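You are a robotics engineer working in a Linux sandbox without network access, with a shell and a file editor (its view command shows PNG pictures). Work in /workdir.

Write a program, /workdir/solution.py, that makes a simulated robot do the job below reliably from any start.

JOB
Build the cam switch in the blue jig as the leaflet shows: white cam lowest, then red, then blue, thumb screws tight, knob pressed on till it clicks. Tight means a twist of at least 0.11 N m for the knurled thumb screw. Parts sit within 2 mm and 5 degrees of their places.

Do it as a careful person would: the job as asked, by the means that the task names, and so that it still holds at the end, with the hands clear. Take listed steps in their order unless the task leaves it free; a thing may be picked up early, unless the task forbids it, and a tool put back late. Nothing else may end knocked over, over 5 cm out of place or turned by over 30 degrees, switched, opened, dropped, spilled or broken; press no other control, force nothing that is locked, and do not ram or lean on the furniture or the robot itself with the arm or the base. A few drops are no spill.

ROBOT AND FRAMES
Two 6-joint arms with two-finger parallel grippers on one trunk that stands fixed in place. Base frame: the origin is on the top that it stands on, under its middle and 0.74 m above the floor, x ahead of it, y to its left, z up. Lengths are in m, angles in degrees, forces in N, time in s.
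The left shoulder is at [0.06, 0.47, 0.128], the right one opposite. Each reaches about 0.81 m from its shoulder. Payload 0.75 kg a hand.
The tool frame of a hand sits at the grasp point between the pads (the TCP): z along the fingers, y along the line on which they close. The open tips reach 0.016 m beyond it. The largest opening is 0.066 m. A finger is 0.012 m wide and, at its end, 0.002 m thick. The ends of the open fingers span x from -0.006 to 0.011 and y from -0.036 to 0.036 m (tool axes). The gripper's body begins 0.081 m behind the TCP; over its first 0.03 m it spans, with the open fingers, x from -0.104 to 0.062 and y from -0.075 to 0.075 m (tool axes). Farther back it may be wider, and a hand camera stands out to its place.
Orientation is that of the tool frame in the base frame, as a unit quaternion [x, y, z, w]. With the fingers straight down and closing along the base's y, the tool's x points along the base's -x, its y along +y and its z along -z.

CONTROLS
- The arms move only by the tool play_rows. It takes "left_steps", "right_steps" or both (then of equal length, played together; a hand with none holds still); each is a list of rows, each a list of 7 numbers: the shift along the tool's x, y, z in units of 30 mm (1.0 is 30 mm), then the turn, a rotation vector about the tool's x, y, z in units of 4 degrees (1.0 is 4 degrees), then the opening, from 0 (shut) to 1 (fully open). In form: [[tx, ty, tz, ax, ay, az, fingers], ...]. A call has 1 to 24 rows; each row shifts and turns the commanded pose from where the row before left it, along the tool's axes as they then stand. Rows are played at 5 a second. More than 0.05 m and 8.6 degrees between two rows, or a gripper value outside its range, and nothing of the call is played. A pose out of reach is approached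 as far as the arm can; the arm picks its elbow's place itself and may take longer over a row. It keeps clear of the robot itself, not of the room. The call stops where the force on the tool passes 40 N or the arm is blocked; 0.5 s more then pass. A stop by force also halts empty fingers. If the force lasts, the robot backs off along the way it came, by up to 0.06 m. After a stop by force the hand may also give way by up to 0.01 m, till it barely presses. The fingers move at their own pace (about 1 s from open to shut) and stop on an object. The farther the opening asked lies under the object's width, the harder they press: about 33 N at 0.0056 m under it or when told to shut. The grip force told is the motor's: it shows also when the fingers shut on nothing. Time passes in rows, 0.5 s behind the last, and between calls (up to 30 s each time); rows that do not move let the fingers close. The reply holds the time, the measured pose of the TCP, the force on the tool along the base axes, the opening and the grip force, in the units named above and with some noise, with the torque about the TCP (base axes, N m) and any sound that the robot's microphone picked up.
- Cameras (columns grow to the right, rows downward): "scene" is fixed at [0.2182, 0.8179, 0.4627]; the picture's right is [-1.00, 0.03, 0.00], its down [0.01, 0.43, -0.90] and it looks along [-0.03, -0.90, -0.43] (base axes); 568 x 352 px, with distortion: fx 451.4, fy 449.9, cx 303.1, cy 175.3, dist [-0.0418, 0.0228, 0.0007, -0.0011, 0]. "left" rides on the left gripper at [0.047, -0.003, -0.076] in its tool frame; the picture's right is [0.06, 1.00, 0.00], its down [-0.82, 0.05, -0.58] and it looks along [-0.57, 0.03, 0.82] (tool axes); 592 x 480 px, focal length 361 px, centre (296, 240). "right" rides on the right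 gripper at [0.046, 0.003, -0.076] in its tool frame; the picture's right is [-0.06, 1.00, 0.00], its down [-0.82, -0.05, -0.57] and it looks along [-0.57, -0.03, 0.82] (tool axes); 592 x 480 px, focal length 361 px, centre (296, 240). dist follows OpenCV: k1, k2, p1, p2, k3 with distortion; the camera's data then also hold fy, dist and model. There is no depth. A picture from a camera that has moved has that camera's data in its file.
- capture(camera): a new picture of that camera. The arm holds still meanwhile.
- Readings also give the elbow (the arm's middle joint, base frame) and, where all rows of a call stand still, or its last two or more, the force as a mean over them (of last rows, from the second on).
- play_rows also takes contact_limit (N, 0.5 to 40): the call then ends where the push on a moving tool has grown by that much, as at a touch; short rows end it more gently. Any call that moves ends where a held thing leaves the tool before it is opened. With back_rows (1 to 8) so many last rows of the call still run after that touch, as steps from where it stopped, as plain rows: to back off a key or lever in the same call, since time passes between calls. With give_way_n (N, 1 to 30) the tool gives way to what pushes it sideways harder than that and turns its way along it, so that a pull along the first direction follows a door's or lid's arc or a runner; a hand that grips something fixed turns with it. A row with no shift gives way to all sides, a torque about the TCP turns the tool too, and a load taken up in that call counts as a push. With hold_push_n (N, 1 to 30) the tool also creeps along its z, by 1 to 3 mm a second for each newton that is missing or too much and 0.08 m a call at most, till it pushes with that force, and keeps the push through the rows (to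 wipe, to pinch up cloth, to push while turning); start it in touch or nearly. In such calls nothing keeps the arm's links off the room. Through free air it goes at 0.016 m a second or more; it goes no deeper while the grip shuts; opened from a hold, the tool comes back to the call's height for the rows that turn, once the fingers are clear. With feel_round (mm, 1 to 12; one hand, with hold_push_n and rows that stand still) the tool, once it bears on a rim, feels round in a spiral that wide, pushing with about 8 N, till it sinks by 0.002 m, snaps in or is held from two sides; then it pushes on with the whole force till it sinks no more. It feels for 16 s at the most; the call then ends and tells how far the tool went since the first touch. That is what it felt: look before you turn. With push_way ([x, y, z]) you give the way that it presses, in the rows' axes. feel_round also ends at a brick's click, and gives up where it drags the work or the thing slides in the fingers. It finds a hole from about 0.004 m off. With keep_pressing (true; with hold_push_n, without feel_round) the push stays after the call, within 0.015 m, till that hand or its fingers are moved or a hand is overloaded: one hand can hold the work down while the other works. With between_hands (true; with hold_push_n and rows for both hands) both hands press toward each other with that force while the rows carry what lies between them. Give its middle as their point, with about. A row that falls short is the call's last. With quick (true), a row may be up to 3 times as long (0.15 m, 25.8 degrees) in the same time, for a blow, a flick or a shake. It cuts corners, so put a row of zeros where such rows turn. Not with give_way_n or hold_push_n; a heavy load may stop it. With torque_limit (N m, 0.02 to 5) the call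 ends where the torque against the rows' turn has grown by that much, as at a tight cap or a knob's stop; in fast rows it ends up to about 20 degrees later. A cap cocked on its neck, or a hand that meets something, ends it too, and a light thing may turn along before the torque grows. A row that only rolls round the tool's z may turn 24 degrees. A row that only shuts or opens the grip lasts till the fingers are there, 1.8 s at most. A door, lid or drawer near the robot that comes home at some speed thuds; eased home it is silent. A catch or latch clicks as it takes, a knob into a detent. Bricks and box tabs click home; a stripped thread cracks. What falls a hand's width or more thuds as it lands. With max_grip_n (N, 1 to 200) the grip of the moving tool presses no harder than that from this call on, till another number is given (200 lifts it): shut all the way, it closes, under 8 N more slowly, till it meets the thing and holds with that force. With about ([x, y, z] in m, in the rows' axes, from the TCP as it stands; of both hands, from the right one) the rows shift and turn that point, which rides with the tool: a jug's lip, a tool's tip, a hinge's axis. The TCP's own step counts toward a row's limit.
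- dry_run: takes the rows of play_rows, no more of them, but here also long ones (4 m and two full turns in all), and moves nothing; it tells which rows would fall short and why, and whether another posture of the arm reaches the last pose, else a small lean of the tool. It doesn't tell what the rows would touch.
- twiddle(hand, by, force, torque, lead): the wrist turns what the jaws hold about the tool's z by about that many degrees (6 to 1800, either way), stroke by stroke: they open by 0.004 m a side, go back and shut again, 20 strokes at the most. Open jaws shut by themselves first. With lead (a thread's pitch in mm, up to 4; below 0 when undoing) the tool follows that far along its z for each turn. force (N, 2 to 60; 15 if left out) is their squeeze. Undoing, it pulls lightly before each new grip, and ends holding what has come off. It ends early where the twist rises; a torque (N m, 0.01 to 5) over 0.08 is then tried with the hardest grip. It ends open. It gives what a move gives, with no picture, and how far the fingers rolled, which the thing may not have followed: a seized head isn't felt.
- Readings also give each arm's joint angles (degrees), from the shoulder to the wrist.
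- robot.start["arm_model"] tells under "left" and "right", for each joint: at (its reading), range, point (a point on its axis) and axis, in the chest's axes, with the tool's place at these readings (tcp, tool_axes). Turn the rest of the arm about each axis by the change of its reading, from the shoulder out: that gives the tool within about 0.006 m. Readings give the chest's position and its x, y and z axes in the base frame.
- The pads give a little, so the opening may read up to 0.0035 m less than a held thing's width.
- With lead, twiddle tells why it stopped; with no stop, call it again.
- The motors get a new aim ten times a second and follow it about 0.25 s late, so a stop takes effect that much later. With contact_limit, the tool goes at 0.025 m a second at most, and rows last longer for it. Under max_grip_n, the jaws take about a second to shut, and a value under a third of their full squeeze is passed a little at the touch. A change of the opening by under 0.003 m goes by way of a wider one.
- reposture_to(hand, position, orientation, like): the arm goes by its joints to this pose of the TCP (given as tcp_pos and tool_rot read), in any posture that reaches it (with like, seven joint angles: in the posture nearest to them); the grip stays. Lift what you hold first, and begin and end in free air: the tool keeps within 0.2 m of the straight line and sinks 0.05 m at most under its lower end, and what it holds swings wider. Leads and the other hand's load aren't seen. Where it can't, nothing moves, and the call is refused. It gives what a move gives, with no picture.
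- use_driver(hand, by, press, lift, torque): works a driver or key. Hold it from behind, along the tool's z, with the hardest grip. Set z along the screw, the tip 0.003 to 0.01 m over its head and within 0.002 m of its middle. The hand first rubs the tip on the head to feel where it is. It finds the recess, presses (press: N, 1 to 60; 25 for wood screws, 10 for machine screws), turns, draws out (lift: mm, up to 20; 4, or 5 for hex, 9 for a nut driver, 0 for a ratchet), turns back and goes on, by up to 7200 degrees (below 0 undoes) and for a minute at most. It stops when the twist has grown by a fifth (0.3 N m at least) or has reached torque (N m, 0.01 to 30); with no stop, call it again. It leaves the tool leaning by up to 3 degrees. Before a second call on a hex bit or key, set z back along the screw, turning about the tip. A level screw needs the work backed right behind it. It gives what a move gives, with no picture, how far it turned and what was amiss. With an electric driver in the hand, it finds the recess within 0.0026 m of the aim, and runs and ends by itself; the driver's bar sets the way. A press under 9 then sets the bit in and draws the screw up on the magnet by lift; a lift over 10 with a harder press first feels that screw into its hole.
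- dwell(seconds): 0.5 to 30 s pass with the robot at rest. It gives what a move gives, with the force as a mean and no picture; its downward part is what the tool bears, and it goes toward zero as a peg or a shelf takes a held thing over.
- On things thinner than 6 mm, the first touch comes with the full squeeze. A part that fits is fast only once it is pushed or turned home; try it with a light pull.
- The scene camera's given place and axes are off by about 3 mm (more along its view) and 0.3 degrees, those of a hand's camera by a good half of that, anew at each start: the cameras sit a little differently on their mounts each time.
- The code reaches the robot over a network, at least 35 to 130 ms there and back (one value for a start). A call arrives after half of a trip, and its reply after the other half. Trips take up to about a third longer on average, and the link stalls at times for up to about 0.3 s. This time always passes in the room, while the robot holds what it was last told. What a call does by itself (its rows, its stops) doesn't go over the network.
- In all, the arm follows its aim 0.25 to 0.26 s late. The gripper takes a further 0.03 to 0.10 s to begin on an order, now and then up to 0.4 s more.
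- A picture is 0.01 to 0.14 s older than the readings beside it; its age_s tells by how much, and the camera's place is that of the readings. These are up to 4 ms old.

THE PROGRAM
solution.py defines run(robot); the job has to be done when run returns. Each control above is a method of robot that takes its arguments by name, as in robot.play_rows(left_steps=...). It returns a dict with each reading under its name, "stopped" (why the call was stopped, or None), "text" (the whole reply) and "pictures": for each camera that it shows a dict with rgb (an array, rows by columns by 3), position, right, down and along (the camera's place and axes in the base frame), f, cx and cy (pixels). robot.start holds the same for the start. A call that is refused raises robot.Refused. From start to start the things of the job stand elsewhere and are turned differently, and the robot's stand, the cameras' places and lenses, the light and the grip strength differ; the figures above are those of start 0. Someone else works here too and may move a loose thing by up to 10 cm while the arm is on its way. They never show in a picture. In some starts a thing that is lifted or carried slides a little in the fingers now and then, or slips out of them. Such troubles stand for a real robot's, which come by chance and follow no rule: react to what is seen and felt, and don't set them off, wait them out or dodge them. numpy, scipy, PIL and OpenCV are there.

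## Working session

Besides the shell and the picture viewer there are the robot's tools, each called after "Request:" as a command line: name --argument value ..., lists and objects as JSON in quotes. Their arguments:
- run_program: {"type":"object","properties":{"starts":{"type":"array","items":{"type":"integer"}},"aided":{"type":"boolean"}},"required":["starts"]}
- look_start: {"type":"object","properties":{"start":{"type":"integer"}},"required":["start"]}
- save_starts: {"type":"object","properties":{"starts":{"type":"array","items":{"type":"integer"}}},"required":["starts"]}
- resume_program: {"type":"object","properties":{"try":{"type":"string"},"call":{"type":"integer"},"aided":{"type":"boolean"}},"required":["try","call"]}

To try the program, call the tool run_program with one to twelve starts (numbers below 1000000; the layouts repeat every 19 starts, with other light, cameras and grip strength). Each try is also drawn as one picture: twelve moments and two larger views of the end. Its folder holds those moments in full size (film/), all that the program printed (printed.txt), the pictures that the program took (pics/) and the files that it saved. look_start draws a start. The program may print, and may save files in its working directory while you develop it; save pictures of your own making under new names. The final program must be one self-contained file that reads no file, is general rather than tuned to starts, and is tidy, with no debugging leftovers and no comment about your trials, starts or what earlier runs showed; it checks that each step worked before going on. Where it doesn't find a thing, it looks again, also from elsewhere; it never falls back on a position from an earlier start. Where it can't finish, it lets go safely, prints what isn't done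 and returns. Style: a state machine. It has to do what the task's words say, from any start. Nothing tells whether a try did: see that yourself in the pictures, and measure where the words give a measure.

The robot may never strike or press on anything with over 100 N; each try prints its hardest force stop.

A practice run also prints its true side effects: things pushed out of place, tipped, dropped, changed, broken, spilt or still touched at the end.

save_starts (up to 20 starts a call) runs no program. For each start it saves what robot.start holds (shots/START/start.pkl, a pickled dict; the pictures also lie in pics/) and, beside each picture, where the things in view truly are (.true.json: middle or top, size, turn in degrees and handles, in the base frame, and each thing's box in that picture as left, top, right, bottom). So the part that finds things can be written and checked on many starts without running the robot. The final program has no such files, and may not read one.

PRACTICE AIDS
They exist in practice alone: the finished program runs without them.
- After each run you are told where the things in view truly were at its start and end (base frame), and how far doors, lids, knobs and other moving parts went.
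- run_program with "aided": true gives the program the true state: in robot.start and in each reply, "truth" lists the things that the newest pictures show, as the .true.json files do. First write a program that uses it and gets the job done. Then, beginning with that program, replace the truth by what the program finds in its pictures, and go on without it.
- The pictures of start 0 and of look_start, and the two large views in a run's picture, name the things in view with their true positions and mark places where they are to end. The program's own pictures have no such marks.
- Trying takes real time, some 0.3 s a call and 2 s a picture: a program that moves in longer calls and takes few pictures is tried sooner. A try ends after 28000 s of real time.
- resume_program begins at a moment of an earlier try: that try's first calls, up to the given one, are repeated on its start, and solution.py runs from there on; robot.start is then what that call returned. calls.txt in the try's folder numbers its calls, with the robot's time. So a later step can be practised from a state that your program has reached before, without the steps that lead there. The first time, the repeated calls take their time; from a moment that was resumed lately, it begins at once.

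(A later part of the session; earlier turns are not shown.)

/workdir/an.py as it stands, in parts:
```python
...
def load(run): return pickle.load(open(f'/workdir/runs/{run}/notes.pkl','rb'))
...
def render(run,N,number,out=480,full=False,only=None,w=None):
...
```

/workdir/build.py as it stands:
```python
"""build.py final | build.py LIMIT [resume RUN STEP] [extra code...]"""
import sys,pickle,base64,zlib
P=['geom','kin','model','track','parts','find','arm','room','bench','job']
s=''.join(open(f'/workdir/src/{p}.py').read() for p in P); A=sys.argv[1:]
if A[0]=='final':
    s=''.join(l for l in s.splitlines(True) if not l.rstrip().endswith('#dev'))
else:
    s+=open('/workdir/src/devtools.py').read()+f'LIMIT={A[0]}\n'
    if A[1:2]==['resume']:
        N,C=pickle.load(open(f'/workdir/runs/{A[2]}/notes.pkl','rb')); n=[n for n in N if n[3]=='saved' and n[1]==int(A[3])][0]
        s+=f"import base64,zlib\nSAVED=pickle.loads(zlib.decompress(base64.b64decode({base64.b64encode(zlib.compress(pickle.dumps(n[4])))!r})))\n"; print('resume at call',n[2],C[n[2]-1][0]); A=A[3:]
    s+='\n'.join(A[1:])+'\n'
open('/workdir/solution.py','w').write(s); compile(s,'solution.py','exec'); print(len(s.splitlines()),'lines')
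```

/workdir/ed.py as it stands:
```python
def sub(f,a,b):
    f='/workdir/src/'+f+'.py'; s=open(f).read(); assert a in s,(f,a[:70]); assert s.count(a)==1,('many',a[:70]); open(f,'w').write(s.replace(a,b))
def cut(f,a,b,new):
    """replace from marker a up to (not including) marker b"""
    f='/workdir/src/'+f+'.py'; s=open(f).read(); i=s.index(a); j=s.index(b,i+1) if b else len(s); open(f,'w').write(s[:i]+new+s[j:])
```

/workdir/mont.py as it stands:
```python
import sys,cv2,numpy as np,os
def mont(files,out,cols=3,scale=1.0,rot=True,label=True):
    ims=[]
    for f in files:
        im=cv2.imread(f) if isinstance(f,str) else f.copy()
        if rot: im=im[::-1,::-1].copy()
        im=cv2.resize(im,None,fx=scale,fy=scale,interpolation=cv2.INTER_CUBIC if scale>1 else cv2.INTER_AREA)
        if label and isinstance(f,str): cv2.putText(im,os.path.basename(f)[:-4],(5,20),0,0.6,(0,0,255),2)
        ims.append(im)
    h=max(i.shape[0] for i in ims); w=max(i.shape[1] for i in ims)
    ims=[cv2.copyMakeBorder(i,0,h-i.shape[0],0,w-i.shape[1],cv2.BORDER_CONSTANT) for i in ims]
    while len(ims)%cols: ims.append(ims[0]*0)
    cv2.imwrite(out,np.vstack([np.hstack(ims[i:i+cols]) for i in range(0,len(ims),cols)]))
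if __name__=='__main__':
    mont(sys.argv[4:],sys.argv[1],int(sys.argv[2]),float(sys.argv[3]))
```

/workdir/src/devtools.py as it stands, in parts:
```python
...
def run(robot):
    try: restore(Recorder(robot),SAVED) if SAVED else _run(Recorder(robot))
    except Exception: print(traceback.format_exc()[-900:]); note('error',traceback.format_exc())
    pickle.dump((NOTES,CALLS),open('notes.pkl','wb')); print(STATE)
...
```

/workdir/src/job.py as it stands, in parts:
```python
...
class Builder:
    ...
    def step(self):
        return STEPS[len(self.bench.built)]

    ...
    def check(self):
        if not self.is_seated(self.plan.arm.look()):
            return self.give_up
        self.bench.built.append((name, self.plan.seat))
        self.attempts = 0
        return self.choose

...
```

```bash
cd /workdir && export OMP_NUM_THREADS=1 && python - <<'E'
from ed import *
sub('job',"self.bench.built.append((name, self.plan.seat))","self.bench.built.append((self.step.name, self.plan.seat))")
sub('devtools',"traceback.format_exc()[-900:]","traceback.format_exc()[-350:]")
s=open('build.py').read()
s+='''
import symtable,builtins,ast
top=symtable.symtable(s,'s','exec'); known={x.get_name() for x in top.get_symbols() if x.is_assigned() or x.is_imported() or x.is_namespace()}|set(dir(builtins))
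def walk(t):
    for x in t.get_symbols():
        if x.is_referenced() and x.is_global() and x.get_name() not in known: print('UNDEFINED',x.get_name(),'in',t.get_name())
    for c in t.get_children(): walk(c)
walk(top)
T=ast.parse(s); have={n.name for n in ast.walk(T) if isinstance(n,ast.FunctionDef)}|{n.attr for n in ast.walk(T) if isinstance(n,ast.Attribute) and isinstance(n.ctx,ast.Store)}|{n.id for n in ast.walk(T) if isinstance(n,ast.Name) and isinstance(n.ctx,ast.Store)}
for n in ast.walk(T):
    if isinstance(n,ast.Attribute) and ast.unparse(n.value) in ('self','arm','self.bench','self.plan.arm','plan.arm','view') and n.attr not in have|{'arm','number'}: print('NO ATTR',ast.unparse(n))
'''
open('build.py','w').write(s)
E
python build.py 99; python an.py 017_start0 0-0; python an.py 017_start12 0-0
```

```text
1633 lines
 mount 0.99[-1.2  1.6  0.6] mount 0.98[-0.9  0.7  1.9]
[0 survey t0 c0] key[15. -9.] key[ 18. -12.] key[18. -7.]
[0 calibrate t23 c22] #29stack 0.88/1281 #32stack 0.88/1317 #37stack 0.85/1281 #40stack 0.82/1321 key[15. -9.] key[ 18. -12.] key[18. -7.] key[6. 2.] key[5. 1.] key[ 8. -2.] key[ 8. -4.] key[10. -1.] key[-9. -5.] key[ 9. -5.]
[0 choose t65 c42] cost 21.1 right foot at [184. -90.] tilt 0 w58 o66.0
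[0 approach t65 c44] key[ 6. -8.]
[0 grasp t100 c47] s0.9@19 sink26.9>25.3F2 grip 57.4 33.0 [ 0.2 -0.5  1.5 -0.3  0.2  0.1] #53held 0.73/666[-0.   0.2  0.2  0.2  0.  -0. ]
[0 bring t114 c53] #56held 0.74/667[ 0.   0.   0.   0.  -0.1  0. ] #56stack 0.79/398
[0 align t118 c57] #58held 0.74/667[ 0.1  0.   0.   0.  -0.2  0. ] #58stack 0.78/414 s0.6@11
[0 insert t118 c58] sink18.9>20.6F6 sink16.2>20.3F16 sink13.4>20.1F19 inserted 4.1 0 #62held 0.78/667[ 0.  -0.1 -0.  -0.1 -0.2  0.1] #62stack 0.78/449
[0 align t124 c64] #65held 0.73/667[ 0.1 -0.1  0.1 -0.  -0.3  0. ] #65stack 0.77/458 s1.2@3 s1.2@3 s0.9 s0.3 s0.3 s0.3 s0.4 s0.3 s0.3 #73held 0.74/667[ 0.1 -0.1  0.1 -0.  -0.4  0.1] #73stack 0.78/430 s0.3@4
[0 insert t130 c73] sink18.9>18.4F2 sink16.2>16.8F6 sink13.4>16.7F11 inserted 0.8 0 #77held 0.71/667[ 0.1 -0.   0.1 -0.1 -0.3  0.1] #77stack 0.77/506
[0 release t134 c77]
[0 check t140 c82] #83stack 0.79/843 #83placed 0.74/755[ 0.3 -0.3  0.1 -0.2  0.1 -0. ] error Traceback (most recent call last):
  File "solution.py", line 1628, in run
    try: restore(Recorder(robot),SAVED) if SAVED else _run(Recorder(robot))
                                                      ~~~~^^^^^^^^^^^^^^^^^
  File "solution.py", line 1591, in run
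    Builder(robot).run()
    ~~~~~~~~~~~~~~~~~~^^
  File "solution.py", line 1248, in run
    state = state()
  File "solution.py", line 1569, in check
    self.bench.built.append((name, self.plan.seat))
                             ^^^^
NameError: name 'name' is not defined

 mount 0.96[ 3.4 -0.8 -2.4] mount 0.99[ 1.1 -0.3  1.7]
[0 survey t0 c0] key[22. -7.] key[20. -7.] key[19. -5.] key[17. -5.]
[0 calibrate t24 c22] #29stack 0.84/1293 #32stack 0.84/1250 #37stack 0.86/1252 #40stack 0.91/1236 key[22. -7.] key[20. -7.] key[19. -5.] key[17. -4.] key[11. -5.] key[16. -0.] key[9. 2.]
[0 choose t65 c42] cost 9.5 left foot at [  4. 158.] tilt 0 w58 o66.0
[0 approach t65 c44] key[ 8. -8.]
[0 grasp t100 c47] s1.9@19 s0.5 sink26.3>26.6F2 grip 57.0 27.1 [-0.5 -0.2 -0.3  0.   0.6 -0.1] #54held 0.73/582[ 0.4  0.   0.3 -0.1 -0.2 -0. ]
[0 bring t113 c54] #57held 0.76/583[ 0.  0. -0.  0. -0.  0.] #57stack 0.91/41
[0 align t118 c58] #59held 0.77/583[ 0.  0. -0.  0. -0.  0.] #59stack 0.91/242 s1.7@8 s1.7@8 s0.6 s0.5 s0.5 s0.7 s0.8 s0.5 s0.8 s0.8 #68held 0.77/583[ 0.  -0.  -0.   0.  -0.1 -0. ] #68stack 0.82/307 s0.6@4
[0 insert t126 c68] sink18.9>18.1F1 sink16.2>16.7F8 sink13.4>16.6F14 inserted 0.6 0 #72held 0.76/581[-0.2 -0.  -0.  -0.1  0.8 -0. ] #72stack 0.83/373
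[0 release t130 c72]
[0 check t137 c77] #78stack 0.85/910 #78placed 0.73/699[-0.2 -0.2  1.2  0.2 -0.9  0.1] error Traceback (most recent call last):
  File "solution.py", line 1628, in run
    try: restore(Recorder(robot),SAVED) if SAVED else _run(Recorder(robot))
                                                      ~~~~^^^^^^^^^^^^^^^^^
  File "solution.py", line 1591, in run
    Builder(robot).run()
    ~~~~~~~~~~~~~~~~~~^^
  File "solution.py", line 1248, in run
    state = state()
  File "solution.py", line 1569, in check
    self.bench.built.append((name, self.plan.seat))
                             ^^^^
NameError: name 'name' is not defined
```

Request:
run_program --starts '[0,3,12,16,5]'

```text
start 0: the program ran to its end; ended at 336 s after 208 calls; force stops 0; side effects: none; picture: runs/018_start0/film.png
truly, at the start (base frame, m): switch foot middle [0.183, -0.086, 0.014], turned 89.0 degrees; contact deck middle [0.175, -0.185, 0.012], turned 73.0 degrees; white cam middle [0.254, 0.0, 0.013], turned 81.0 degrees; contact bridge middle [0.204, -0.018, 0.007], turned 70.0 degrees; contact bridge middle [0.262, 0.074, 0.007], turned 55.0 degrees; contact deck middle [0.087, -0.296, 0.012], turned 94.0 degrees; red cam middle [0.303, 0.023, 0.013], turned 92.0 degrees; contact bridge middle [0.199, 0.116, 0.007], turned 118.0 degrees; contact bridge middle [0.186, 0.174, 0.007], turned 83.0 degrees; contact deck middle [0.001, -0.157, 0.012], turned 82.0 degrees; blue cam middle [0.313, 0.126, 0.013], turned -177.0 degrees; contact bridge middle [0.142, 0.166, 0.007], turned 109.0 degrees; contact bridge middle [0.153, 0.248, 0.007], turned 54.0 degrees; detent housing middle [0.296, -0.182, 0.01], turned 75.0 degrees; star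 wheel middle [0.295, 0.268, 0.02], turned 87.0 degrees; front plate middle [-0.022, -0.256, 0.007], turned 86.0 degrees
truly, at the end (base frame, m): switch foot middle [0.11, -0.02, 0.03], turned 90.0 degrees; contact deck middle [0.152, -0.126, 0.012], turned 75.0 degrees; white cam middle [0.109, -0.02, 0.05], turned 90.0 degrees; contact bridge middle [0.204, -0.018, 0.007], turned 70.0 degrees; contact bridge middle [0.262, 0.074, 0.007], turned 55.0 degrees; contact deck middle [0.11, -0.02, 0.046], turned 90.0 degrees; red cam middle [0.303, 0.023, 0.013], turned 92.0 degrees; contact bridge middle [0.199, 0.116, 0.007], turned 118.0 degrees; contact bridge middle [0.109, -0.041, 0.044], turned 90.0 degrees; contact deck middle [0.095, -0.178, 0.012], turned 91.0 degrees; blue cam middle [0.313, 0.126, 0.013], turned -177.0 degrees; contact bridge middle [0.142, 0.166, 0.007], turned 109.0 degrees; contact bridge middle [0.109, 0.001, 0.044], turned 90.0 degrees; detent housing middle [0.296, -0.182, 0.01], turned 75.0 degrees; star wheel middle [0.295, 0.268, 0.02], turned 87.0 degrees; front plate middle [-0.022, -0.256, 0.007], turned 86.0 degrees
Not done: deck, bridge, bridge, red cam, deck, bridge, bridge, blue cam, housing, star wheel, plate, screw, screw, dial ring, knob
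['give_up', 5]

start 3: the program ran to its end; ended at 1031 s after 636 calls; force stops 0; side effects: none; picture: runs/018_start3/film.png
truly, at the start (base frame, m): switch foot middle [0.048, 0.156, 0.014], turned -68.0 degrees; contact deck middle [0.15, 0.199, 0.012], turned -97.0 degrees; white cam middle [-0.008, -0.083, 0.013], turned -102.0 degrees; contact bridge middle [0.259, -0.071, 0.007], turned -121.0 degrees; contact deck middle [0.128, 0.306, 0.012], turned -66.0 degrees; red cam middle [0.121, -0.033, 0.013], turned -97.0 degrees; contact bridge middle [0.169, -0.084, 0.007], turned -119.0 degrees; contact deck middle [0.251, 0.122, 0.012], turned -50.0 degrees; blue cam middle [-0.018, -0.13, 0.013], turned -36.0 degrees; detent housing middle [0.036, 0.286, 0.01], turned -73.0 degrees; star wheel middle [0.05, -0.28, 0.02], turned -54.0 degrees; front plate middle [0.237, 0.262, 0.007], turned -96.0 degrees; dial ring middle [0.207, -0.31, 0.005], turned -79.0 degrees; knurled thumb screw middle [0.251, -0.121, 0.054], turned -90.0 degrees; knurled thumb screw middle [0.251, -0.169, 0.054], turned -90.0 degrees; bar knob middle [0.308, -0.278, 0.014], turned -57.0 degrees
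truly, at the end (base frame, m): switch foot middle [0.19, 0.02, 0.03], turned -90.0 degrees; contact deck middle [0.19, 0.02, 0.081], turned -90.0 degrees; contact deck middle [0.19, 0.02, 0.046], turned -90.0 degrees; contact deck middle [0.19, 0.02, 0.063], turned -90.0 degrees; detent housing middle [0.19, 0.02, 0.097], turned -90.0 degrees; star wheel middle [0.191, 0.02, 0.11], turned -95.0 degrees; front plate middle [0.19, 0.02, 0.109], turned -90.0 degrees; dial ring middle [0.207, -0.31, 0.005], turned -79.0 degrees; knurled thumb screw middle [0.251, -0.121, 0.054], turned -90.0 degrees; knurled thumb screw middle [0.211, -0.001, 0.08], turned -51.0 degrees; bar knob middle [0.308, -0.278, 0.014], turned -57.0 degrees; leaflet middle [0.478, 0.057, 0.133], turned -86.0 degrees
Not done: screw, dial ring, knob
['give_up', 17]

start 12: the program ran to its end; ended at 730 s after 476 calls; force stops 0; side effects: none; picture: runs/018_start12/film.png
truly, at the start (base frame, m): switch foot middle [0.001, 0.162, 0.014], turned -79.0 degrees; contact deck middle [0.145, 0.166, 0.012], turned -96.0 degrees; white cam middle [0.012, -0.105, 0.013], turned -63.0 degrees; contact bridge middle [0.128, -0.008, 0.007], turned -115.0 degrees; contact bridge middle [0.255, -0.017, 0.007], turned -87.0 degrees; contact deck middle [0.175, 0.3, 0.012], turned -51.0 degrees; red cam middle [0.131, -0.131, 0.013], turned -91.0 degrees; contact bridge middle [0.106, -0.076, 0.007], turned -87.0 degrees; contact bridge middle [0.176, -0.128, 0.007], turned -78.0 degrees; contact deck middle [0.271, 0.073, 0.012], turned -72.0 degrees; blue cam middle [0.078, -0.161, 0.013], turned -47.0 degrees; contact bridge middle [0.146, -0.27, 0.007], turned -87.0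 degrees; contact bridge middle [0.146, -0.192, 0.007], turned -64.0 degrees; detent housing middle [0.016, 0.272, 0.01], turned -76.0 degrees; star wheel middle [-0.006, -0.282, 0.02], turned -72.0 degrees; front plate middle [0.27, 0.317, 0.007], turned -115.0 degrees
truly, at the end (base frame, m): switch foot middle [0.19, 0.02, 0.03], turned -90.0 degrees; contact deck middle [0.19, 0.019, 0.064], turned -90.0 degrees; contact bridge middle [0.191, -0.002, 0.08], turned -90.0 degrees; contact bridge middle [0.19, 0.04, 0.08], turned 90.0 degrees; contact deck middle [0.19, 0.019, 0.046], turned -90.0 degrees; red cam middle [0.19, 0.019, 0.068], turned -90.0 degrees; contact deck middle [0.19, 0.019, 0.082], turned 90.0 degrees; blue cam middle [0.19, 0.019, 0.086], turned -90.0 degrees; detent housing middle [0.016, 0.272, 0.01], turned -76.0 degrees; star wheel middle [-0.006, -0.282, 0.02], turned -72.0 degrees; front plate middle [0.27, 0.317, 0.007], turned -115.0 degrees; dial ring middle [0.068, -0.279, 0.005], turned -22.0 degrees; bar knob middle [0.336, -0.163, 0.014], turned -92.0 degrees; leaflet middle [0.447, 0.158, 0.133], turned -86.0 degrees
 name not in ('play_rows','capture'))}; return r
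                                   ~~~~~~~~~~~~~~~~~~~~~^^^^^
           ~~~~~~~~~~~~^^
Refused: it found no way there; nothing moved

['approach', 13]

start 16: the program ran to its end; ended at 571 s after 398 calls; force stops 0; side effects: none; picture: runs/018_start16/film.png
truly, at the start (base frame, m): switch foot middle [0.282, -0.117, 0.014], turned 128.0 degrees; contact deck middle [0.173, -0.125, 0.012], turned 76.0 degrees; white cam middle [0.253, 0.091, 0.013], turned 97.0 degrees; contact bridge middle [0.297, 0.046, 0.007], turned 68.0 degrees; contact bridge middle [0.187, 0.064, 0.007], turned 60.0 degrees; contact deck middle [0.133, -0.295, 0.012], turned 85.0 degrees; red cam middle [0.304, 0.118, 0.013], turned 91.0 degrees; contact bridge middle [0.222, 0.145, 0.007], turned 63.0 degrees; contact bridge middle [0.14, 0.182, 0.007], turned 80.0 degrees; contact deck middle [0.033, -0.21, 0.012], turned 94.0 degrees; blue cam middle [0.317, 0.212, 0.013], turned 165.0 degrees; contact bridge middle [0.218, 0.216, 0.007], turned 65.0 degrees; contact bridge middle [0.069, 0.21, 0.007], turned 86.0 degrees; detent housing middle [0.284, -0.266, 0.01], turned 96.0 degrees; star wheel middle [0.26, 0.305, 0.02], turned 81.0 degrees; front plate middle [0.043, -0.302, 0.007], turned 56.0 degrees
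truly, at the end (base frame, m): switch foot middle [0.11, -0.02, 0.03], turned 90.0 degrees; contact deck middle [0.11, -0.019, 0.082], turned 90.0 degrees; contact bridge middle [0.297, 0.046, 0.007], turned 68.0 degrees; contact deck middle [0.11, -0.02, 0.046], turned 90.0 degrees; red cam middle [0.11, -0.019, 0.068], turned 90.0 degrees; contact deck middle [0.11, -0.019, 0.064], turned 90.0 degrees; blue cam middle [0.317, 0.212, 0.013], turned 165.0 degrees; contact bridge middle [0.11, 0.002, 0.08], turned 90.0 degrees; detent housing middle [0.284, -0.266, 0.01], turned 96.0 degrees; star wheel middle [0.26, 0.305, 0.02], turned 81.0 degrees; front plate middle [0.043, -0.302, 0.007], turned 56.0 degrees; dial ring middle [0.177, 0.321, 0.005], turned 145.0 degrees; knurled thumb screw middle [0.049, 0.121, 0.054], turned 90.0 degrees; knurled thumb screw middle [0.049, 0.169, 0.054], turned 90.0 degrees; bar knob middle [0.023, 0.284, 0.014], turned 128.0 degrees; leaflet middle [-0.186, -0.098, 0.133], turned 82.0 degrees
Not done: bridge, bridge, blue cam, housing, star wheel, plate, screw, screw, dial ring, knob
['give_up', 10]

start 5: the program ran to its end; ended at 1422 s after 849 calls; force stops 0; side effects: none; picture: runs/018_start5/film.png
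truly, at the start (base frame, m): switch foot middle [0.116, 0.0, 0.014], turned -94.0 degrees; contact deck middle [0.062, 0.118, 0.012], turned -87.0 degrees; white cam middle [0.061, -0.071, 0.013], turned -82.0 degrees; contact bridge middle [0.056, -0.138, 0.007], turned -49.0 degrees; contact bridge middle [0.189, -0.114, 0.007], turned -70.0 degrees; contact deck middle [0.156, 0.223, 0.012], turned -97.0 degrees; red cam middle [0.01, -0.101, 0.013], turned -125.0 degrees; contact bridge middle [0.149, -0.179, 0.007], turned -105.0 degrees; contact bridge middle [0.134, -0.096, 0.007], turned -88.0 degrees; contact deck middle [0.215, 0.067, 0.012], turned -90.0 degrees; blue cam middle [-0.012, -0.198, 0.013], turned 12.0 degrees; contact bridge middle [0.081, -0.199, 0.007], turned -81.0 degrees; contact bridge middle [0.178, -0.217, 0.007], turned -75.0 degrees; detent housing middle [0.061, 0.276, 0.01], turned -117.0 degrees; star wheel middle [0.064, -0.315, 0.02], turned -101.0 degrees; front plate middle [0.263, 0.286, 0.007], turned -123.0 degrees
truly, at the end (base frame, m): switch foot middle [0.19, -0.03, 0.03], turned -90.0 degrees; contact deck middle [0.191, -0.029, 0.081], turned -90.0 degrees; contact deck middle [0.19, -0.029, 0.045], turned -90.0 degrees; contact deck middle [0.191, -0.029, 0.063], turned -90.0 degrees; detent housing middle [0.191, -0.029, 0.097], turned -90.0 degrees; star wheel middle [0.191, -0.029, 0.11], turned -91.0 degrees; front plate middle [0.191, -0.029, 0.109], turned -90.0 degrees; dial ring middle [0.191, -0.029, 0.115], turned -90.0 degrees; knurled thumb screw middle [0.169, -0.008, 0.081], turned 138.0 degrees; knurled thumb screw middle [0.211, -0.051, 0.078], turned -161.0 degrees; bar knob middle [0.191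, -0.029, 0.134], turned -91.0 degrees
['finish', 20]
```

```bash
cd /workdir && export OMP_NUM_THREADS=1; python an.py 018_start5 16-20 | cut -c1-900; echo; python an.py 018_start3 16-20 | cut -c1-900
```

```text
[16 choose t850 c598] cost 7.8 right screw at [ 247. -221.] tilt 0 w15.6 o27.6
[16 approach t857 c602] #605screw 0.55/84[0.4 0.4 0.1 2.5 1.8 0. ]
[16 grasp t861 c605]
[16 let_go t864 c607]
[16 choose t867 c609] cost 7.8 right screw at [ 247. -221.] tilt 0 w15.6 o27.6
[16 approach t867 c611] #614screw 0.62/77[ 0.1 -0.4 -0.8  1.3 -0.8  0. ]
[16 grasp t870 c614]
[16 let_go t872 c616]
[16 choose t875 c618] cost 7.8 right screw at [ 247. -221.] tilt 0 w15.6 o27.6
[16 approach t875 c620] #623screw 0.65/76[ 0.3 -0.4 -0.7  1.2 -0.9 -0. ]
[16 grasp t878 c623] s0.9@19 sink110.3>110.0F-1 grip 14.5 32.7 [ 1.2 -1.2  0.3 -0.4 -0.3 -0.1] #629held 0.63/117[-0.  -0.2 -0.3 -0.1  0.2  0. ]
[16 bring t886 c629] #632held 0.82/117[-0.   0.  -0.  -0.1  0.   0. ] #632stack 0.65/1428
[16 align t892 c633] #634held 0.82/117[ 0.1  0.  -0.1 -0.  -0.   0. ] #634stack 0.63/1376 s0.7@7 s0.7@7 s0.5 #636held 0.82/117[ 0.1  0.  -0.1 -0.   0.   0. ] #636stack 0.65/1372 s0.4@7
[16 insert t894 c636] sink108.8>109.3F2 sink104.0>101.7F3 sink99.2>96.6F4 sink94.4>92.0F3 sink89.7>86.5F4 sink84.9>81.9F3 sink80.1>76.8F3 sink75.3>71.7F4 sink70.5>67.2F4 sink65.8>62.2F3 sink61.0>58.8F3 sink56.2>54.9F3 sink51.4>50.6F4 sink46.6>45.8F3 sink41.8>41.0F4 sink37.1>36.4F4 sink32.3>31.9F4 inserted 6.1 9 doubt 0.3 0.5 [30.6  0.3 -4.4  0.  -0.3 -0. ] #654held 0.46/90[ 30.6   0.3  -4.4   0.3 -14.9  -0. ] #654stack 0.64/1155
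[16 tighten t913 c654] twiddle {'stopped': None, 'time': 977.8, 'fingers rolled': 265.0, 'strokes': 4} 31.0 twiddle {'stopped': None, 'time': 1046.1, 'fingers rolled': 558.0, 'strokes': 8} 29.6 twiddle {'stopped': None, 'time': 1120.7, 'fingers rolled': 236.0, 'strokes': 4} 23.3 twiddle {'stopped': None, 'time': 1191.3, 'fingers rolled': 370.0, 'strokes': 6} 23.9
[16 release t1191 c658]
[16 check t1197 c662] #663stack 0.73/1686 #663placed 0.71/46[ 0.1  0.   1.8 -0.   0.9  0.3]
[17 choose t1197 c663] cost 8.8 right screw at [ 248. -173.] tilt 0 w15.6 o27.6
[17 approach t1200 c666] #670screw 0.62/78[ 0.5 -0.  -0.7  1.3 -0.4  0. ]
[17 grasp t1208 c670] s0.8@17 sink109.2>108.9F3 grip 14.6 33.6 [ 0.5  0.1  0.3  0.   0.3 -0.1] #676held 0.80/119[ 0.8  0.2 -0.7  0.3  0.3 -0.1]
[17 bring t1215 c676] #679held 0.77/120[-0.2 -0.2 -0.  -0.2 -0.1  0. ] #679stack 0.61/1778
[17 align t1222 c680] #681held 0.84/119[-0.2 -0.2 -0.  -0.2 -0.1  0. ] #681stack 0.60/1795 s0.5@7
[17 insert t1222 c681] sink107.2>105.8F-2 sink102.4>100.9F3 sink97.6>95.0F5 sink92.8>90.0F3 sink88.0>85.6F4 sink83.3>79.9F2 sink78.5>75.3F4 sink73.7>70.2F4 sink68.9>65.8F3 sink64.1>61.5F3 sink59.3>56.5F4 sink54.6>52.0F3 sink49.8>47.9F5 sink45.0>44.0F4 sink40.2>38.0F4 sink35.4>34.5F4 sink30.7>29.9F4 inserted 5.7 9 doubt 0.2 0.5 [15.3 -0.9  0.2  0.  -0.1  0. ] #699held 0.45/131[15.3 -0.9  0.2  0.3 -5.1  0. ] #699stack 0.54/1456
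[17 tighten t1242 c699] twiddle {'stopped': 'the grip shut on nothing', 'time': 1293.7, 'fingers rolled': 120.0, 'strokes': 2} 30.8 twiddle {'stopped': 'the jaws are shut, and hold nothing', 'time': 1295.8, 'fingers rolled': 0.0, 'strokes': 0} 30.9 twiddle {'stopped': 'the jaws are shut, and hold nothing', 'time': 1298.0, 'fingers rolled': 0.0, 'strokes': 0} 30.9 twiddle {'stopped': 'the jaws are shut, and hold nothing', 'time': 1300.1, 'fingers rolled': 0.0, 'strokes': 0} 31.0
[17 release t1300 c703]
[17 check t1307 c707] #708stack 0.69/2044 #708placed 0.72/45[ 0.1 -0.1  0.9 -0.6  1.5 -0.8]
[18 choose t1307 c708] cost 50.1 right dial ring at [ 148. -358.] tilt 15 w41 o53
[18 approach t1310 c786]
[18 grasp t1331 c789] s0.7@14 sink18.7>18.7F3 grip 39.7 33.4 [-0.2 -0.1  0.   0.3  0.2  0.6] #795held 0.89/151[ 0.8  0.   0.5  0.2 -0.4  0.7]
[18 bring t1344 c795] #798held 0.83/151[ 0.  -0.  -0.3  0.   0.   0. ] #798stack 0.68/574
[18 align t1351 c799] #800held 0.86/151[ 0.  -0.  -0.3  0.1  0.   0. ] #800stack 0.73/629 s1.0@6 s1.0@6 s0.5 s0.2 #803held 0.86/151[ 0.  -0.  -0.2  0.1  0.   0. ] #803stack 0.72/643 s0.4@6
[18 insert t1354 c803] sink127.6>126.7F2 sink122.9>121.9F5 sink118.2>117.4F4 sink113.5>113.7F10 sink108.8>113.5F15 inserted 2.3 0 #809held 0.79/151[-0.1 -0.1 -0.3  0.   0.2  0. ] #809stack 0.67/709
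[18 release t1360 c809]
[18 check t1368 c814] #815stack 0.68/1481 #815placed 0.90/168[ 0.3 -0.4 -1.3 -0.1  1.7  0.4]
[19 choose t1368 c815] cost 9.6 right knob at [ 227. -346.] tilt 0 w12.4 o24.4
[19 approach t1368 c817]
[19 choose t1375 c820] cost 9.6 right knob at [ 224. -340.] tilt 0 w12.4 o24.4
[19 approach t1375 c822]
[19 grasp t1381 c825] s0.5@19 sink31.6>31.8F2 grip 10.7 33.0 [-0.8 -0.4 -0.2 -0.1  0.1  0.1] #831held 0.75/196[ 0.  -0.3  0.6 -0.4 -0.1  0.5]
[19 bring t1391 c831] #834held 0.76/196[-0.  -0.1 -0.  -0.1  0.1 -0.1] #834stack 0.61/1470
[19 align t1398 c835] #836held 0.77/195[-0.   0.   0.1 -0.   0.1 -0.2] #836stack 0.62/1400 s0.3@6
[19 insert t1398 c836] sink127.0>126.8F-1 sink123.8>126.5F14 sink120.7>126.3F16 inserted 6.3 0 #840held 0.76/195[-0.   0.1  0.1  0.   0.1 -0.3] #840stack 0.60/1365
[19 press t1404 c840] press {'stopped': None, 'time': 1408.0, "right joints allow a turn about the tool's z of": [100.0, -240.0], 'heard': 'snap'} 119.4
[19 release t1408 c841]
[19 check t1414 c845] #846stack 0.64/2061 #846placed 0.69/275[-0.  -0.6 -0.3 -0.6 -0.6 -0.4]
[20 choose t1414 c846]
[20 finish t1414 c846]


[16 choose t824 c588] cost 8.9 right screw at [ 251. -169.] tilt 0 w15.6 o27.6
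[16 approach t831 c592] #595screw 0.54/71[-1.  -0.8 -0.7  1.6 -1.7 -0. ]
[16 grasp t835 c595] s0.8@19 sink110.7>109.4F1 grip 14.3 30.5 [ 0.7 -1.2  1.3 -1.1 -0.  -0. ] #601held 0.61/116[ 0.2 -0.1 -0.3  0.1  0.1  0. ]
[16 bring t842 c601] #604held 0.80/116[-0.2  0.1 -0.1 -0.1  0.1 -0. ] #604stack 0.64/1348
[16 align t848 c605] #606held 0.81/116[-0.2  0.1 -0.  -0.   0.1 -0. ] #606stack 0.65/1325 s0.7@5 s0.7@5 s0.8 s0.4 #609held 0.83/116[-0.1  0.1 -0.1 -0.1  0.1 -0. ] #609stack 0.63/1332 s0.5@7
[16 insert t851 c609] sink108.1>104.0F-7 sink103.3>99.0F4 sink98.5>91.3F4 sink93.7>85.2F5 sink88.9>79.9F5 sink84.2>74.9F4 sink79.4>68.9F4 sink74.6>63.8F4 sink69.8>58.9F3 sink65.0>54.6F4 sink60.3>48.9F3 sink55.5>44.2F2 sink50.7>40.6F3 sink45.9>34.3F2 sink41.1>30.6F2 sink36.3>27.8F6 sink31.6>27.6F10 inserted 2.6 9 doubt 0.4 0.4 [-1.9  0.4 -2.9  0.   0.   0. ] #627held 0.42/120[-1.9  0.4 -2.9  0.1  2.2  0. ]
[16 tighten t869 c627] twiddle {'stopped': 'the arm has no room for the strokes', 'time': 913.8, 'fingers rolled': 222.0, 'strokes': 6} 25.9 twiddle {'stopped': 'the arm has no room for the strokes', 'time': 934.6, 'fingers rolled': 3.0, 'strokes': 3} 26.4 twiddle {'stopped': None, 'time': 998.3, 'fingers rolled': 3.0, 'strokes': 3} 25.5 twiddle {'stopped': 'the arm has no room for the strokes', 'time': 1025.4, 'fingers rolled': 54.0, 'strokes': 3} 26.4
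[16 release t1025 c631]
[16 check t1030 c635] #636stack 0.70/1571 #636placed 0.83/55[-0.1 -0.1  4.8 -0.4 -0.5 -0.8]
[17 choose t1030 c636]
[17 give_up t1030 c636]
```

View /workdir/runs/018_start5/film.png

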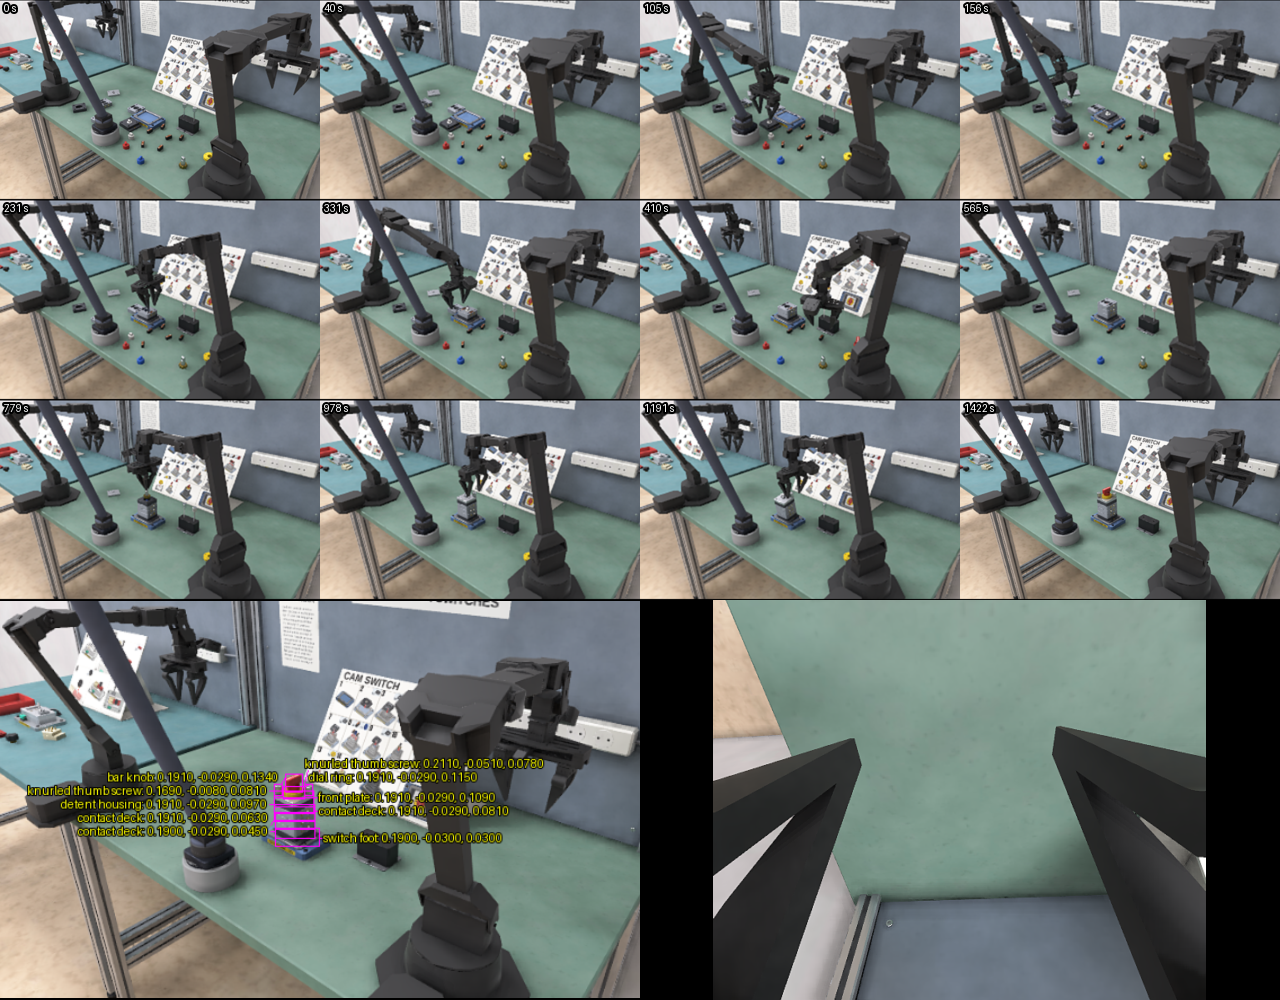

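```bash
cd /workdir && export OMP_NUM_THREADS=1 && cat > _a.py <<'E'
from an import *
import re
for run in ('018_start5','018_start3'):
    N,C=load(run)
    for i,c in enumerate(C):
        if c[0]=='twiddle':
            r=c[2]; h=c[1]['hand']; p=C[i-1][2]
            t=[l for l in r['text'].split('\n') if not l.startswith(('left_','right_','chest','time'))]
            print(run,i,p[h+'_tcp_pos'],p[h+'_joint angles'],'->',r[h+'_tcp_pos'],r[h+'_joint angles'],r[h+'_gripper_width'],r[h+'_wrist_force'],r[h+'_wrist_torque'],t)
E
python _a.py; ls runs/018_start5/ runs/018_start5/film; tail -3 runs/018_start5/calls.txt | cut -c1-200
```

```text
runs/018_start5/:
calls.txt
film
film.png
notes.pkl
pics
printed.txt
solution.py

runs/018_start5/film:
00_0s.png
01_40s.png
02_105s.png
03_156s.png
04_231s.png
05_331s.png
06_410s.png
07_565s.png
08_779s.png
09_978s.png
10_1191s.png
11_1422s.png
847 1416.1 s reposture_to
848 1416.3 s dry_run
849 1421.5 s play_rowsTraceback (most recent call last):
  File "/workdir/_a.py", line 9, in <module>
    print(run,i,p[h+'_tcp_pos'],p[h+'_joint angles'],'->',r[h+'_tcp_pos'],r[h+'_joint angles'],r[h+'_gripper_width'],r[h+'_wrist_force'],r[h+'_wrist_torque'],t)
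                ~^^^^^^^^^^^^^^
KeyError: 'right_tcp_pos'
```

```bash
cd /workdir && export OMP_NUM_THREADS=1 && sed -i "s/p=C\[i-1\]\[2\]/p=[x[2] for x in C[:i] if h+'_tcp_pos' in x[2]][-1]/" _a.py && python _a.py | cut -c1-900
```

```text
018_start5 654 [0.2095, -0.0434, 0.137] [70.5, 19.1, 0.0, 81.5, 0.4, 78.7, 24.9] -> [0.2105, -0.0431, 0.136] [70.0, 19.5, 0.0, 81.2, 1.3, 78.9, 152.5] 0.0657 [1.0, 5.1, 2.6] [-0.16, 0.16, 0.02] ['fingers rolled: 265.0', 'strokes: 4']
018_start5 655 [0.2105, -0.0431, 0.136] [70.0, 19.5, 0.0, 81.2, 1.3, 78.9, 152.5] -> [0.2087, -0.043, 0.1346] [70.5, 19.5, 0.0, 81.3, 0.8, 78.8, 149.8] 0.0238 [0.1, -2.7, -1.4] [0.1, 0.1, -0.02] ['fingers rolled: 558.0', 'strokes: 8']
018_start5 656 [0.2087, -0.043, 0.1346] [70.5, 19.5, 0.0, 81.3, 0.8, 78.8, 149.8] -> [0.2129, -0.0415, 0.1282] [69.9, 20.6, 0.0, 80.8, 1.0, 78.6, 145.2] 0.0663 [-0.1, -2.5, 1.8] [-0.22, 0.1, 0.01] ['fingers rolled: 236.0', 'strokes: 4']
018_start5 657 [0.2129, -0.0415, 0.1282] [69.9, 20.6, 0.0, 80.8, 1.0, 78.6, 145.2] -> [0.2083, -0.0437, 0.1286] [70.8, 20.5, 0.0, 80.9, 0.2, 79.5, 157.6] 0.0662 [-1.6, -6.3, -3.4] [0.25, -0.11, 0.0] ['fingers rolled: 370.0', 'strokes: 6']
018_start5 699 [0.1628, -0.0034, 0.1356] [78.3, 23.5, 0.0, 75.0, -1.7, 79.6, 33.8] -> [0.1717, -0.0063, 0.1365] [77.3, 23.7, 0.0, 74.6, -2.0, 80.3, 39.5] 0.0394 [-0.2, -7.1, 5.1] [-0.24, -0.06, -0.13] ['fingers rolled: 120.0', 'strokes: 2', 'stopped: the grip shut on nothing']
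018_start5 700 [0.1717, -0.0063, 0.1365] [77.3, 23.7, 0.0, 74.6, -2.0, 80.3, 39.5] -> [0.1708, -0.0064, 0.1366] [77.4, 23.7, 0.0, 74.6, -2.0, 80.5, 40.0] 0.0381 [0.4, -2.6, 6.8] [-0.52, -0.05, -0.12] ['fingers rolled: 0.0', 'strokes: 0', 'stopped: the jaws are shut, and hold nothing']
018_start5 701 [0.1708, -0.0064, 0.1366] [77.4, 23.7, 0.0, 74.6, -2.0, 80.5, 40.0] -> [0.1703, -0.0065, 0.1366] [77.5, 23.7, 0.0, 74.5, -2.2, 80.6, 40.7] 0.0374 [-0.2, -7.4, 1.9] [-0.02, -0.31, -0.15] ['fingers rolled: 0.0', 'strokes: 0', 'stopped: the jaws are shut, and hold nothing']
018_start5 702 [0.1703, -0.0065, 0.1366] [77.5, 23.7, 0.0, 74.5, -2.2, 80.6, 40.7] -> [0.1699, -0.0066, 0.1366] [77.7, 23.7, 0.0, 74.4, -2.5, 80.7, 41.3] 0.0374 [-1.5, -11.0, -1.0] [0.18, 0.01, -0.13] ['fingers rolled: 0.0', 'strokes: 0', 'stopped: the jaws are shut, and hold nothing']
018_start3 627 [0.2125, -0.0036, 0.1305] [71.4, 28.5, 0.0, 67.9, 1.4, 84.5, 27.1] -> [0.2111, -0.0061, 0.1288] [71.6, 28.3, 0.0, 68.5, 0.9, 84.4, 171.5] 0.0144 [-3.7, -10.8, -0.5] [0.29, -0.24, 0.01] ['fingers rolled: 222.0', 'strokes: 6', 'stopped: the arm has no room for the strokes']
018_start3 628 [0.2111, -0.0061, 0.1288] [71.6, 28.3, 0.0, 68.5, 0.9, 84.4, 171.5] -> [0.2119, -0.0061, 0.1293] [71.1, 28.4, 0.0, 68.3, 2.0, 84.7, 175.3] 0.0144 [0.0, 3.4, 1.7] [-0.41, -0.13, 0.03] ['fingers rolled: 3.0', 'strokes: 3', 'stopped: the arm has no room for the strokes']
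018_start3 629 [0.2119, -0.0061, 0.1293] [71.1, 28.4, 0.0, 68.3, 2.0, 84.7, 175.3] -> [0.2124, -0.0066, 0.1283] [71.0, 28.5, 0.0, 68.2, 2.0, 85.0, 175.4] 0.0654 [-0.3, -0.7, 0.1] [-0.05, -0.02, -0.03] ['fingers rolled: 3.0', 'strokes: 3']
018_start3 630 [0.2124, -0.0066, 0.1283] [71.0, 28.5, 0.0, 68.2, 2.0, 85.0, 175.4] -> [0.2121, -0.0045, 0.1293] [71.0, 28.6, 0.0, 67.9, 2.2, 84.7, 130.4] 0.0147 [1.5, 2.6, 0.2] [0.19, 0.06, 0.0] ['fingers rolled: 54.0', 'strokes: 3', 'stopped: the arm has no room for the strokes']
```

```bash
cd /workdir && export OMP_NUM_THREADS=1 && cat > _a.py <<'E'
from an import *
run='018_start5'; N,C=load(run)
V=[n[2] for n in N if n[3]=='view' and n[1]>=16]; print(V)
print([(n[5],n[4],round(n[8],2)) for n in N if n[3]=='fit' and n[1]>=16 and n[4] in('near','holder')])
ims=[render(run,N,k,420,full=k in(607,654,846),w=None) for k in (605,607,629,634,654,663,708,815,846)]
cv2.imwrite('v/a.png',np.vstack([np.hstack(ims[i:i+3]) for i in (0,3,6)]))
E
python _a.py
```

```text
[605, 607, 614, 616, 623, 625, 629, 632, 634, 636, 654, 663, 670, 672, 676, 679, 681, 699, 708, 789, 791, 795, 798, 800, 803, 809, 815, 820, 825, 827, 831, 834, 836, 840, 846]
[(605, 'holder', 0.81), (607, 'near', 0.43), (614, 'holder', 0.81), (616, 'near', 0.48), (623, 'holder', 0.82), (625, 'near', 0.55), (670, 'holder', 0.84), (672, 'near', 0.51), (791, 'near', 0.92), (827, 'near', 0.74)]
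```

View /workdir/v/a.png

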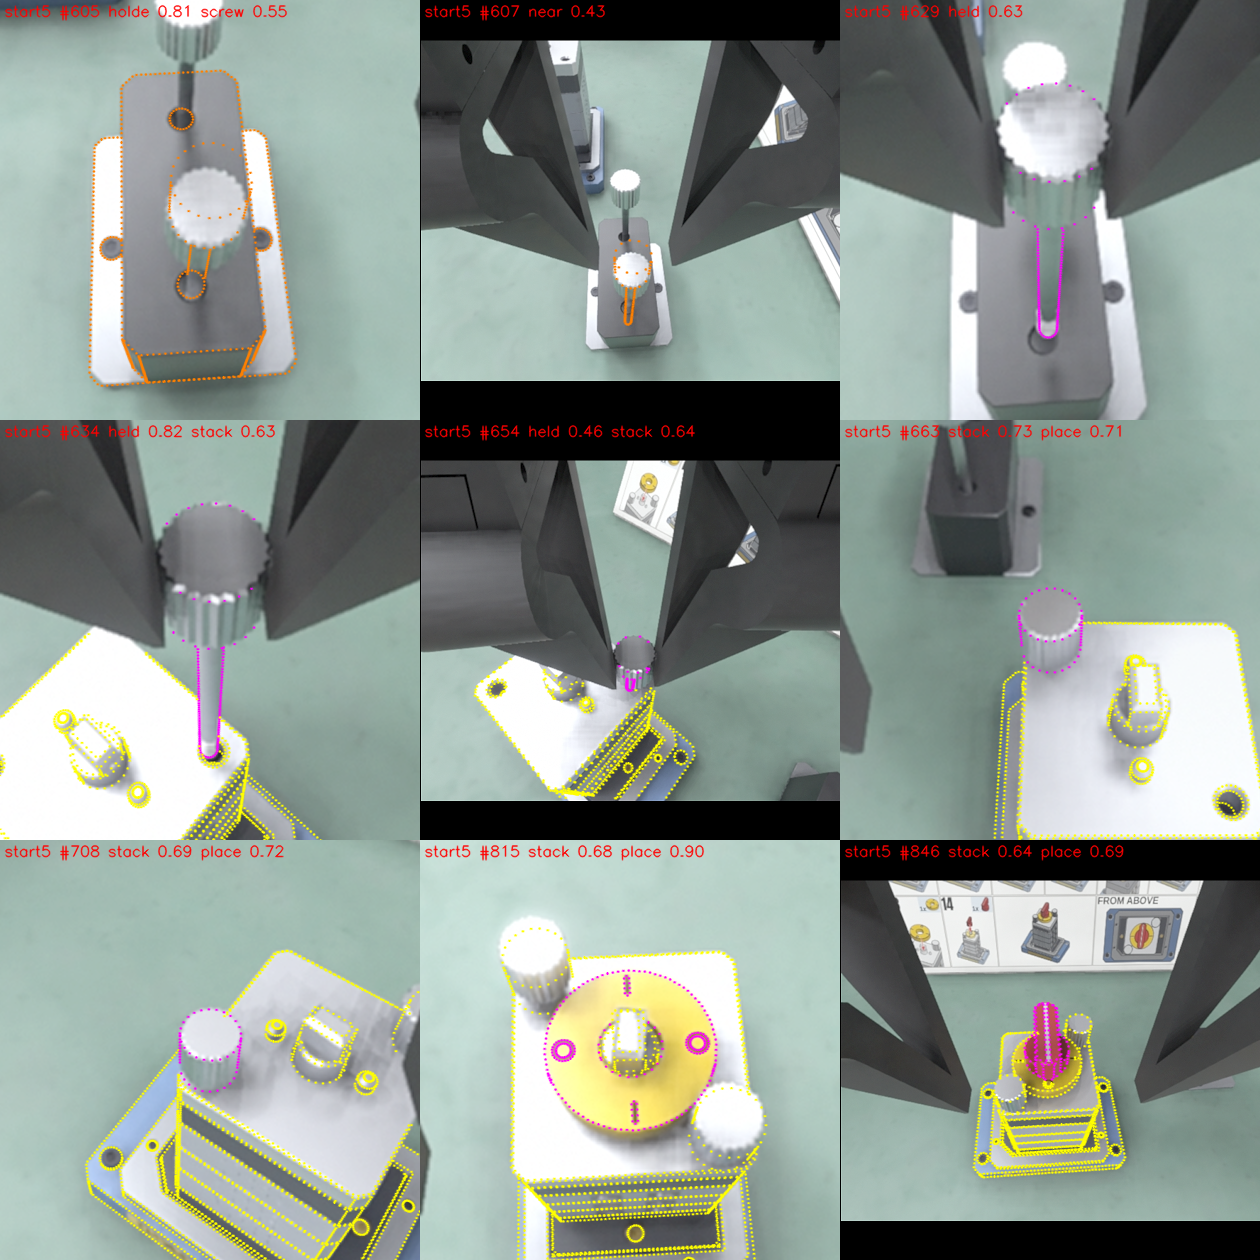

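```bash
cd /workdir && export OMP_NUM_THREADS=1 && python an.py 018_start0 5-5 | cut -c1-500; python an.py 018_start16 10-10 | cut -c1-600; python an.py 018_start12 13-13 | cut -c1-400 | head -5; cat > _a.py <<'E'
from an import *
N,C=load('018_start12')
for c in C[-5:]: print(c[0],str(c[1])[:150],str({k:v for k,v in (c[2] or {}).items() if 'joint angles' in k or k=='stopped'}), (c[2] or {}).get('text','')[:300] if c[0]=='dry_run' else '')
N,C=load('018_start3')
m=[n for n in N if n[3]=='map'][-1]; print([(t[0],t[1][:3,3].round(),t[2]) for t in m[5]]); print(len(C))
N,C=load('018_start0')
for m in [n for n in N if n[3]=='map' and n[1]in(1,5)]: print(m[2],[(t[0],t[1][:2,3].round()) for t in m[5] if t[0]=='deck'])
E
python _a.py
```

```text
[5 choose t303 c190] cost 8.3 right deck at [   4. -162.] tilt 0 w58 o66.0
[5 approach t303 c192]
[5 choose t309 c195] cost 8.5 right deck at [ 177. -187.] tilt 0 w58 o66.0
[5 approach t309 c197]
[5 grasp t321 c200] s1.0@21 sink23.0>23.2F1 grip 57.6 33.4 [ 0.7  0.8 -0.1  0.2 -0.2  0.3] #206held 0.72/845[ 0.2  0.1  0.5  0.4 -0.1  0.2]
[5 bring t333 c206] stopped stopped in row 11 (right hand): the held thing left the tool; the commanded pose is now the measured one []
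[5 give_up t336 c208]

[10 choose t530 c370] cost 14.6 left bridge at [ 69. 207.] tilt 15 w24 o36
[10 approach t541 c374]
[10 grasp t546 c377] s1.1@14 sink23.8>24.8F1 grip 23.0 33.2 [ 0.6  0.7 -1.   0.1  0.2 -0.1] #383held 0.78/92[-0.5 -0.1  0.1  0.   0.4  0. ]
[10 bring t555 c383] #386held 0.73/92[ 0.  -0.   0.   0.1  0.1  0.1] #386stack 0.61/1088
[10 align t561 c387] #388held 0.70/92[0.2 0.  0.1 0.1 0.  0.1] #388stack 0.65/1016 s0.5@10
[10 insert t561 c388] sink85.0>86.3F3 sink82.4>82.1F6 sink79.8>82.0F8 inserted 8.8 9.1 #392held 0.69/92[-0.1  0.  -0.1  0.1  0.2  0.1] #392stack 0.69/1040
[10 release t565 c392]
[10 check t571 c397] #398stack 0.73/1842 copper 74.97985
[10 give_up t571 c398]

[13 choose t718 c469] cost 5.8 left housing at [ 17. 272.] tilt 0 w58 o66.0
[13 approach t726 c473] stopped None ["row 9 (row 9: the arm would meet the robot's body; short by 0.012 m and 2.0 degrees)"] error Traceback (most recent call last):
  File "solution.py", line 1628, in run
    try: restore(Recorder(robot),SAVED) if SAVED else _run(Recorder(robot))
dry_run {'left_steps': [[0.6922003115927964, -0.3914856507099576, -0.17218117907306596, 0.03183444305913651, -0.1856862336641201, 1.1906055016411432, 1.0], [0 {'stopped': None} every row is in reach
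dry_run {'left_steps': [[0.3026843117504692, -0.7905722288908446, -0.17664493295676967, 0.04234320937789371, -0.18319709685457788, 1.1956233732573978, 1.0], [ {'stopped': None} every row is in reach
dry_run {'left_steps': [[0.7400370271788006, -0.3761803239778203, -0.17212820719528946, 0.032267875103459145, -0.1862634592486309, 1.2682344338290545, 1.0], [ {'stopped': None} every row is in reach
play_rows {'left_steps': [[0.8288522918955171, -0.37746561701341647, -0.22492750269670314, 0.0462166197800165, -0.27297339599630027, 1.3630857106218675, 1.0], [ {'stopped': None, 'left_joint angles': [59.2, -39.9, 0.0, 151.9, -0.6, 67.3, 18.3], 'right_joint angles': [4.1, -23.3, 0.0, 119.2, 0.0, 87.0, 7.4]} 
reposture_to {'hand': 'left', 'position': [0.1302, 0.3561, 0.0844], 'orientation': [0.351, 0.936, 0.0, 0.008]} {} 
[('holder', array([ 252., -148.,    0.]), {'holder': 738.2531078421625}), ('knob', array([ 313., -285.,    0.]), {'knob': 175.05784512501947}), ('dial ring', array([ 211., -315.,    0.]), {'dial ring': 552.4815563806261}), ('screw', array([ 251., -121.,    3.]), {'screw': 1}), ('housing', array([152., 184.,   0.]), {'housing': 87.16821097805732})]
636
72 [('deck', array([   4., -162.])), ('deck', array([ 177., -187.])), ('deck', array([  88., -298.]))]
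190 [('deck', array([   4., -162.])), ('deck', array([ 177., -187.])), ('deck', array([  96., -183.]))]
195 [('deck', array([ 177., -187.])), ('deck', array([  96., -183.]))]
208 [('deck', array([  96., -183.]))]
```

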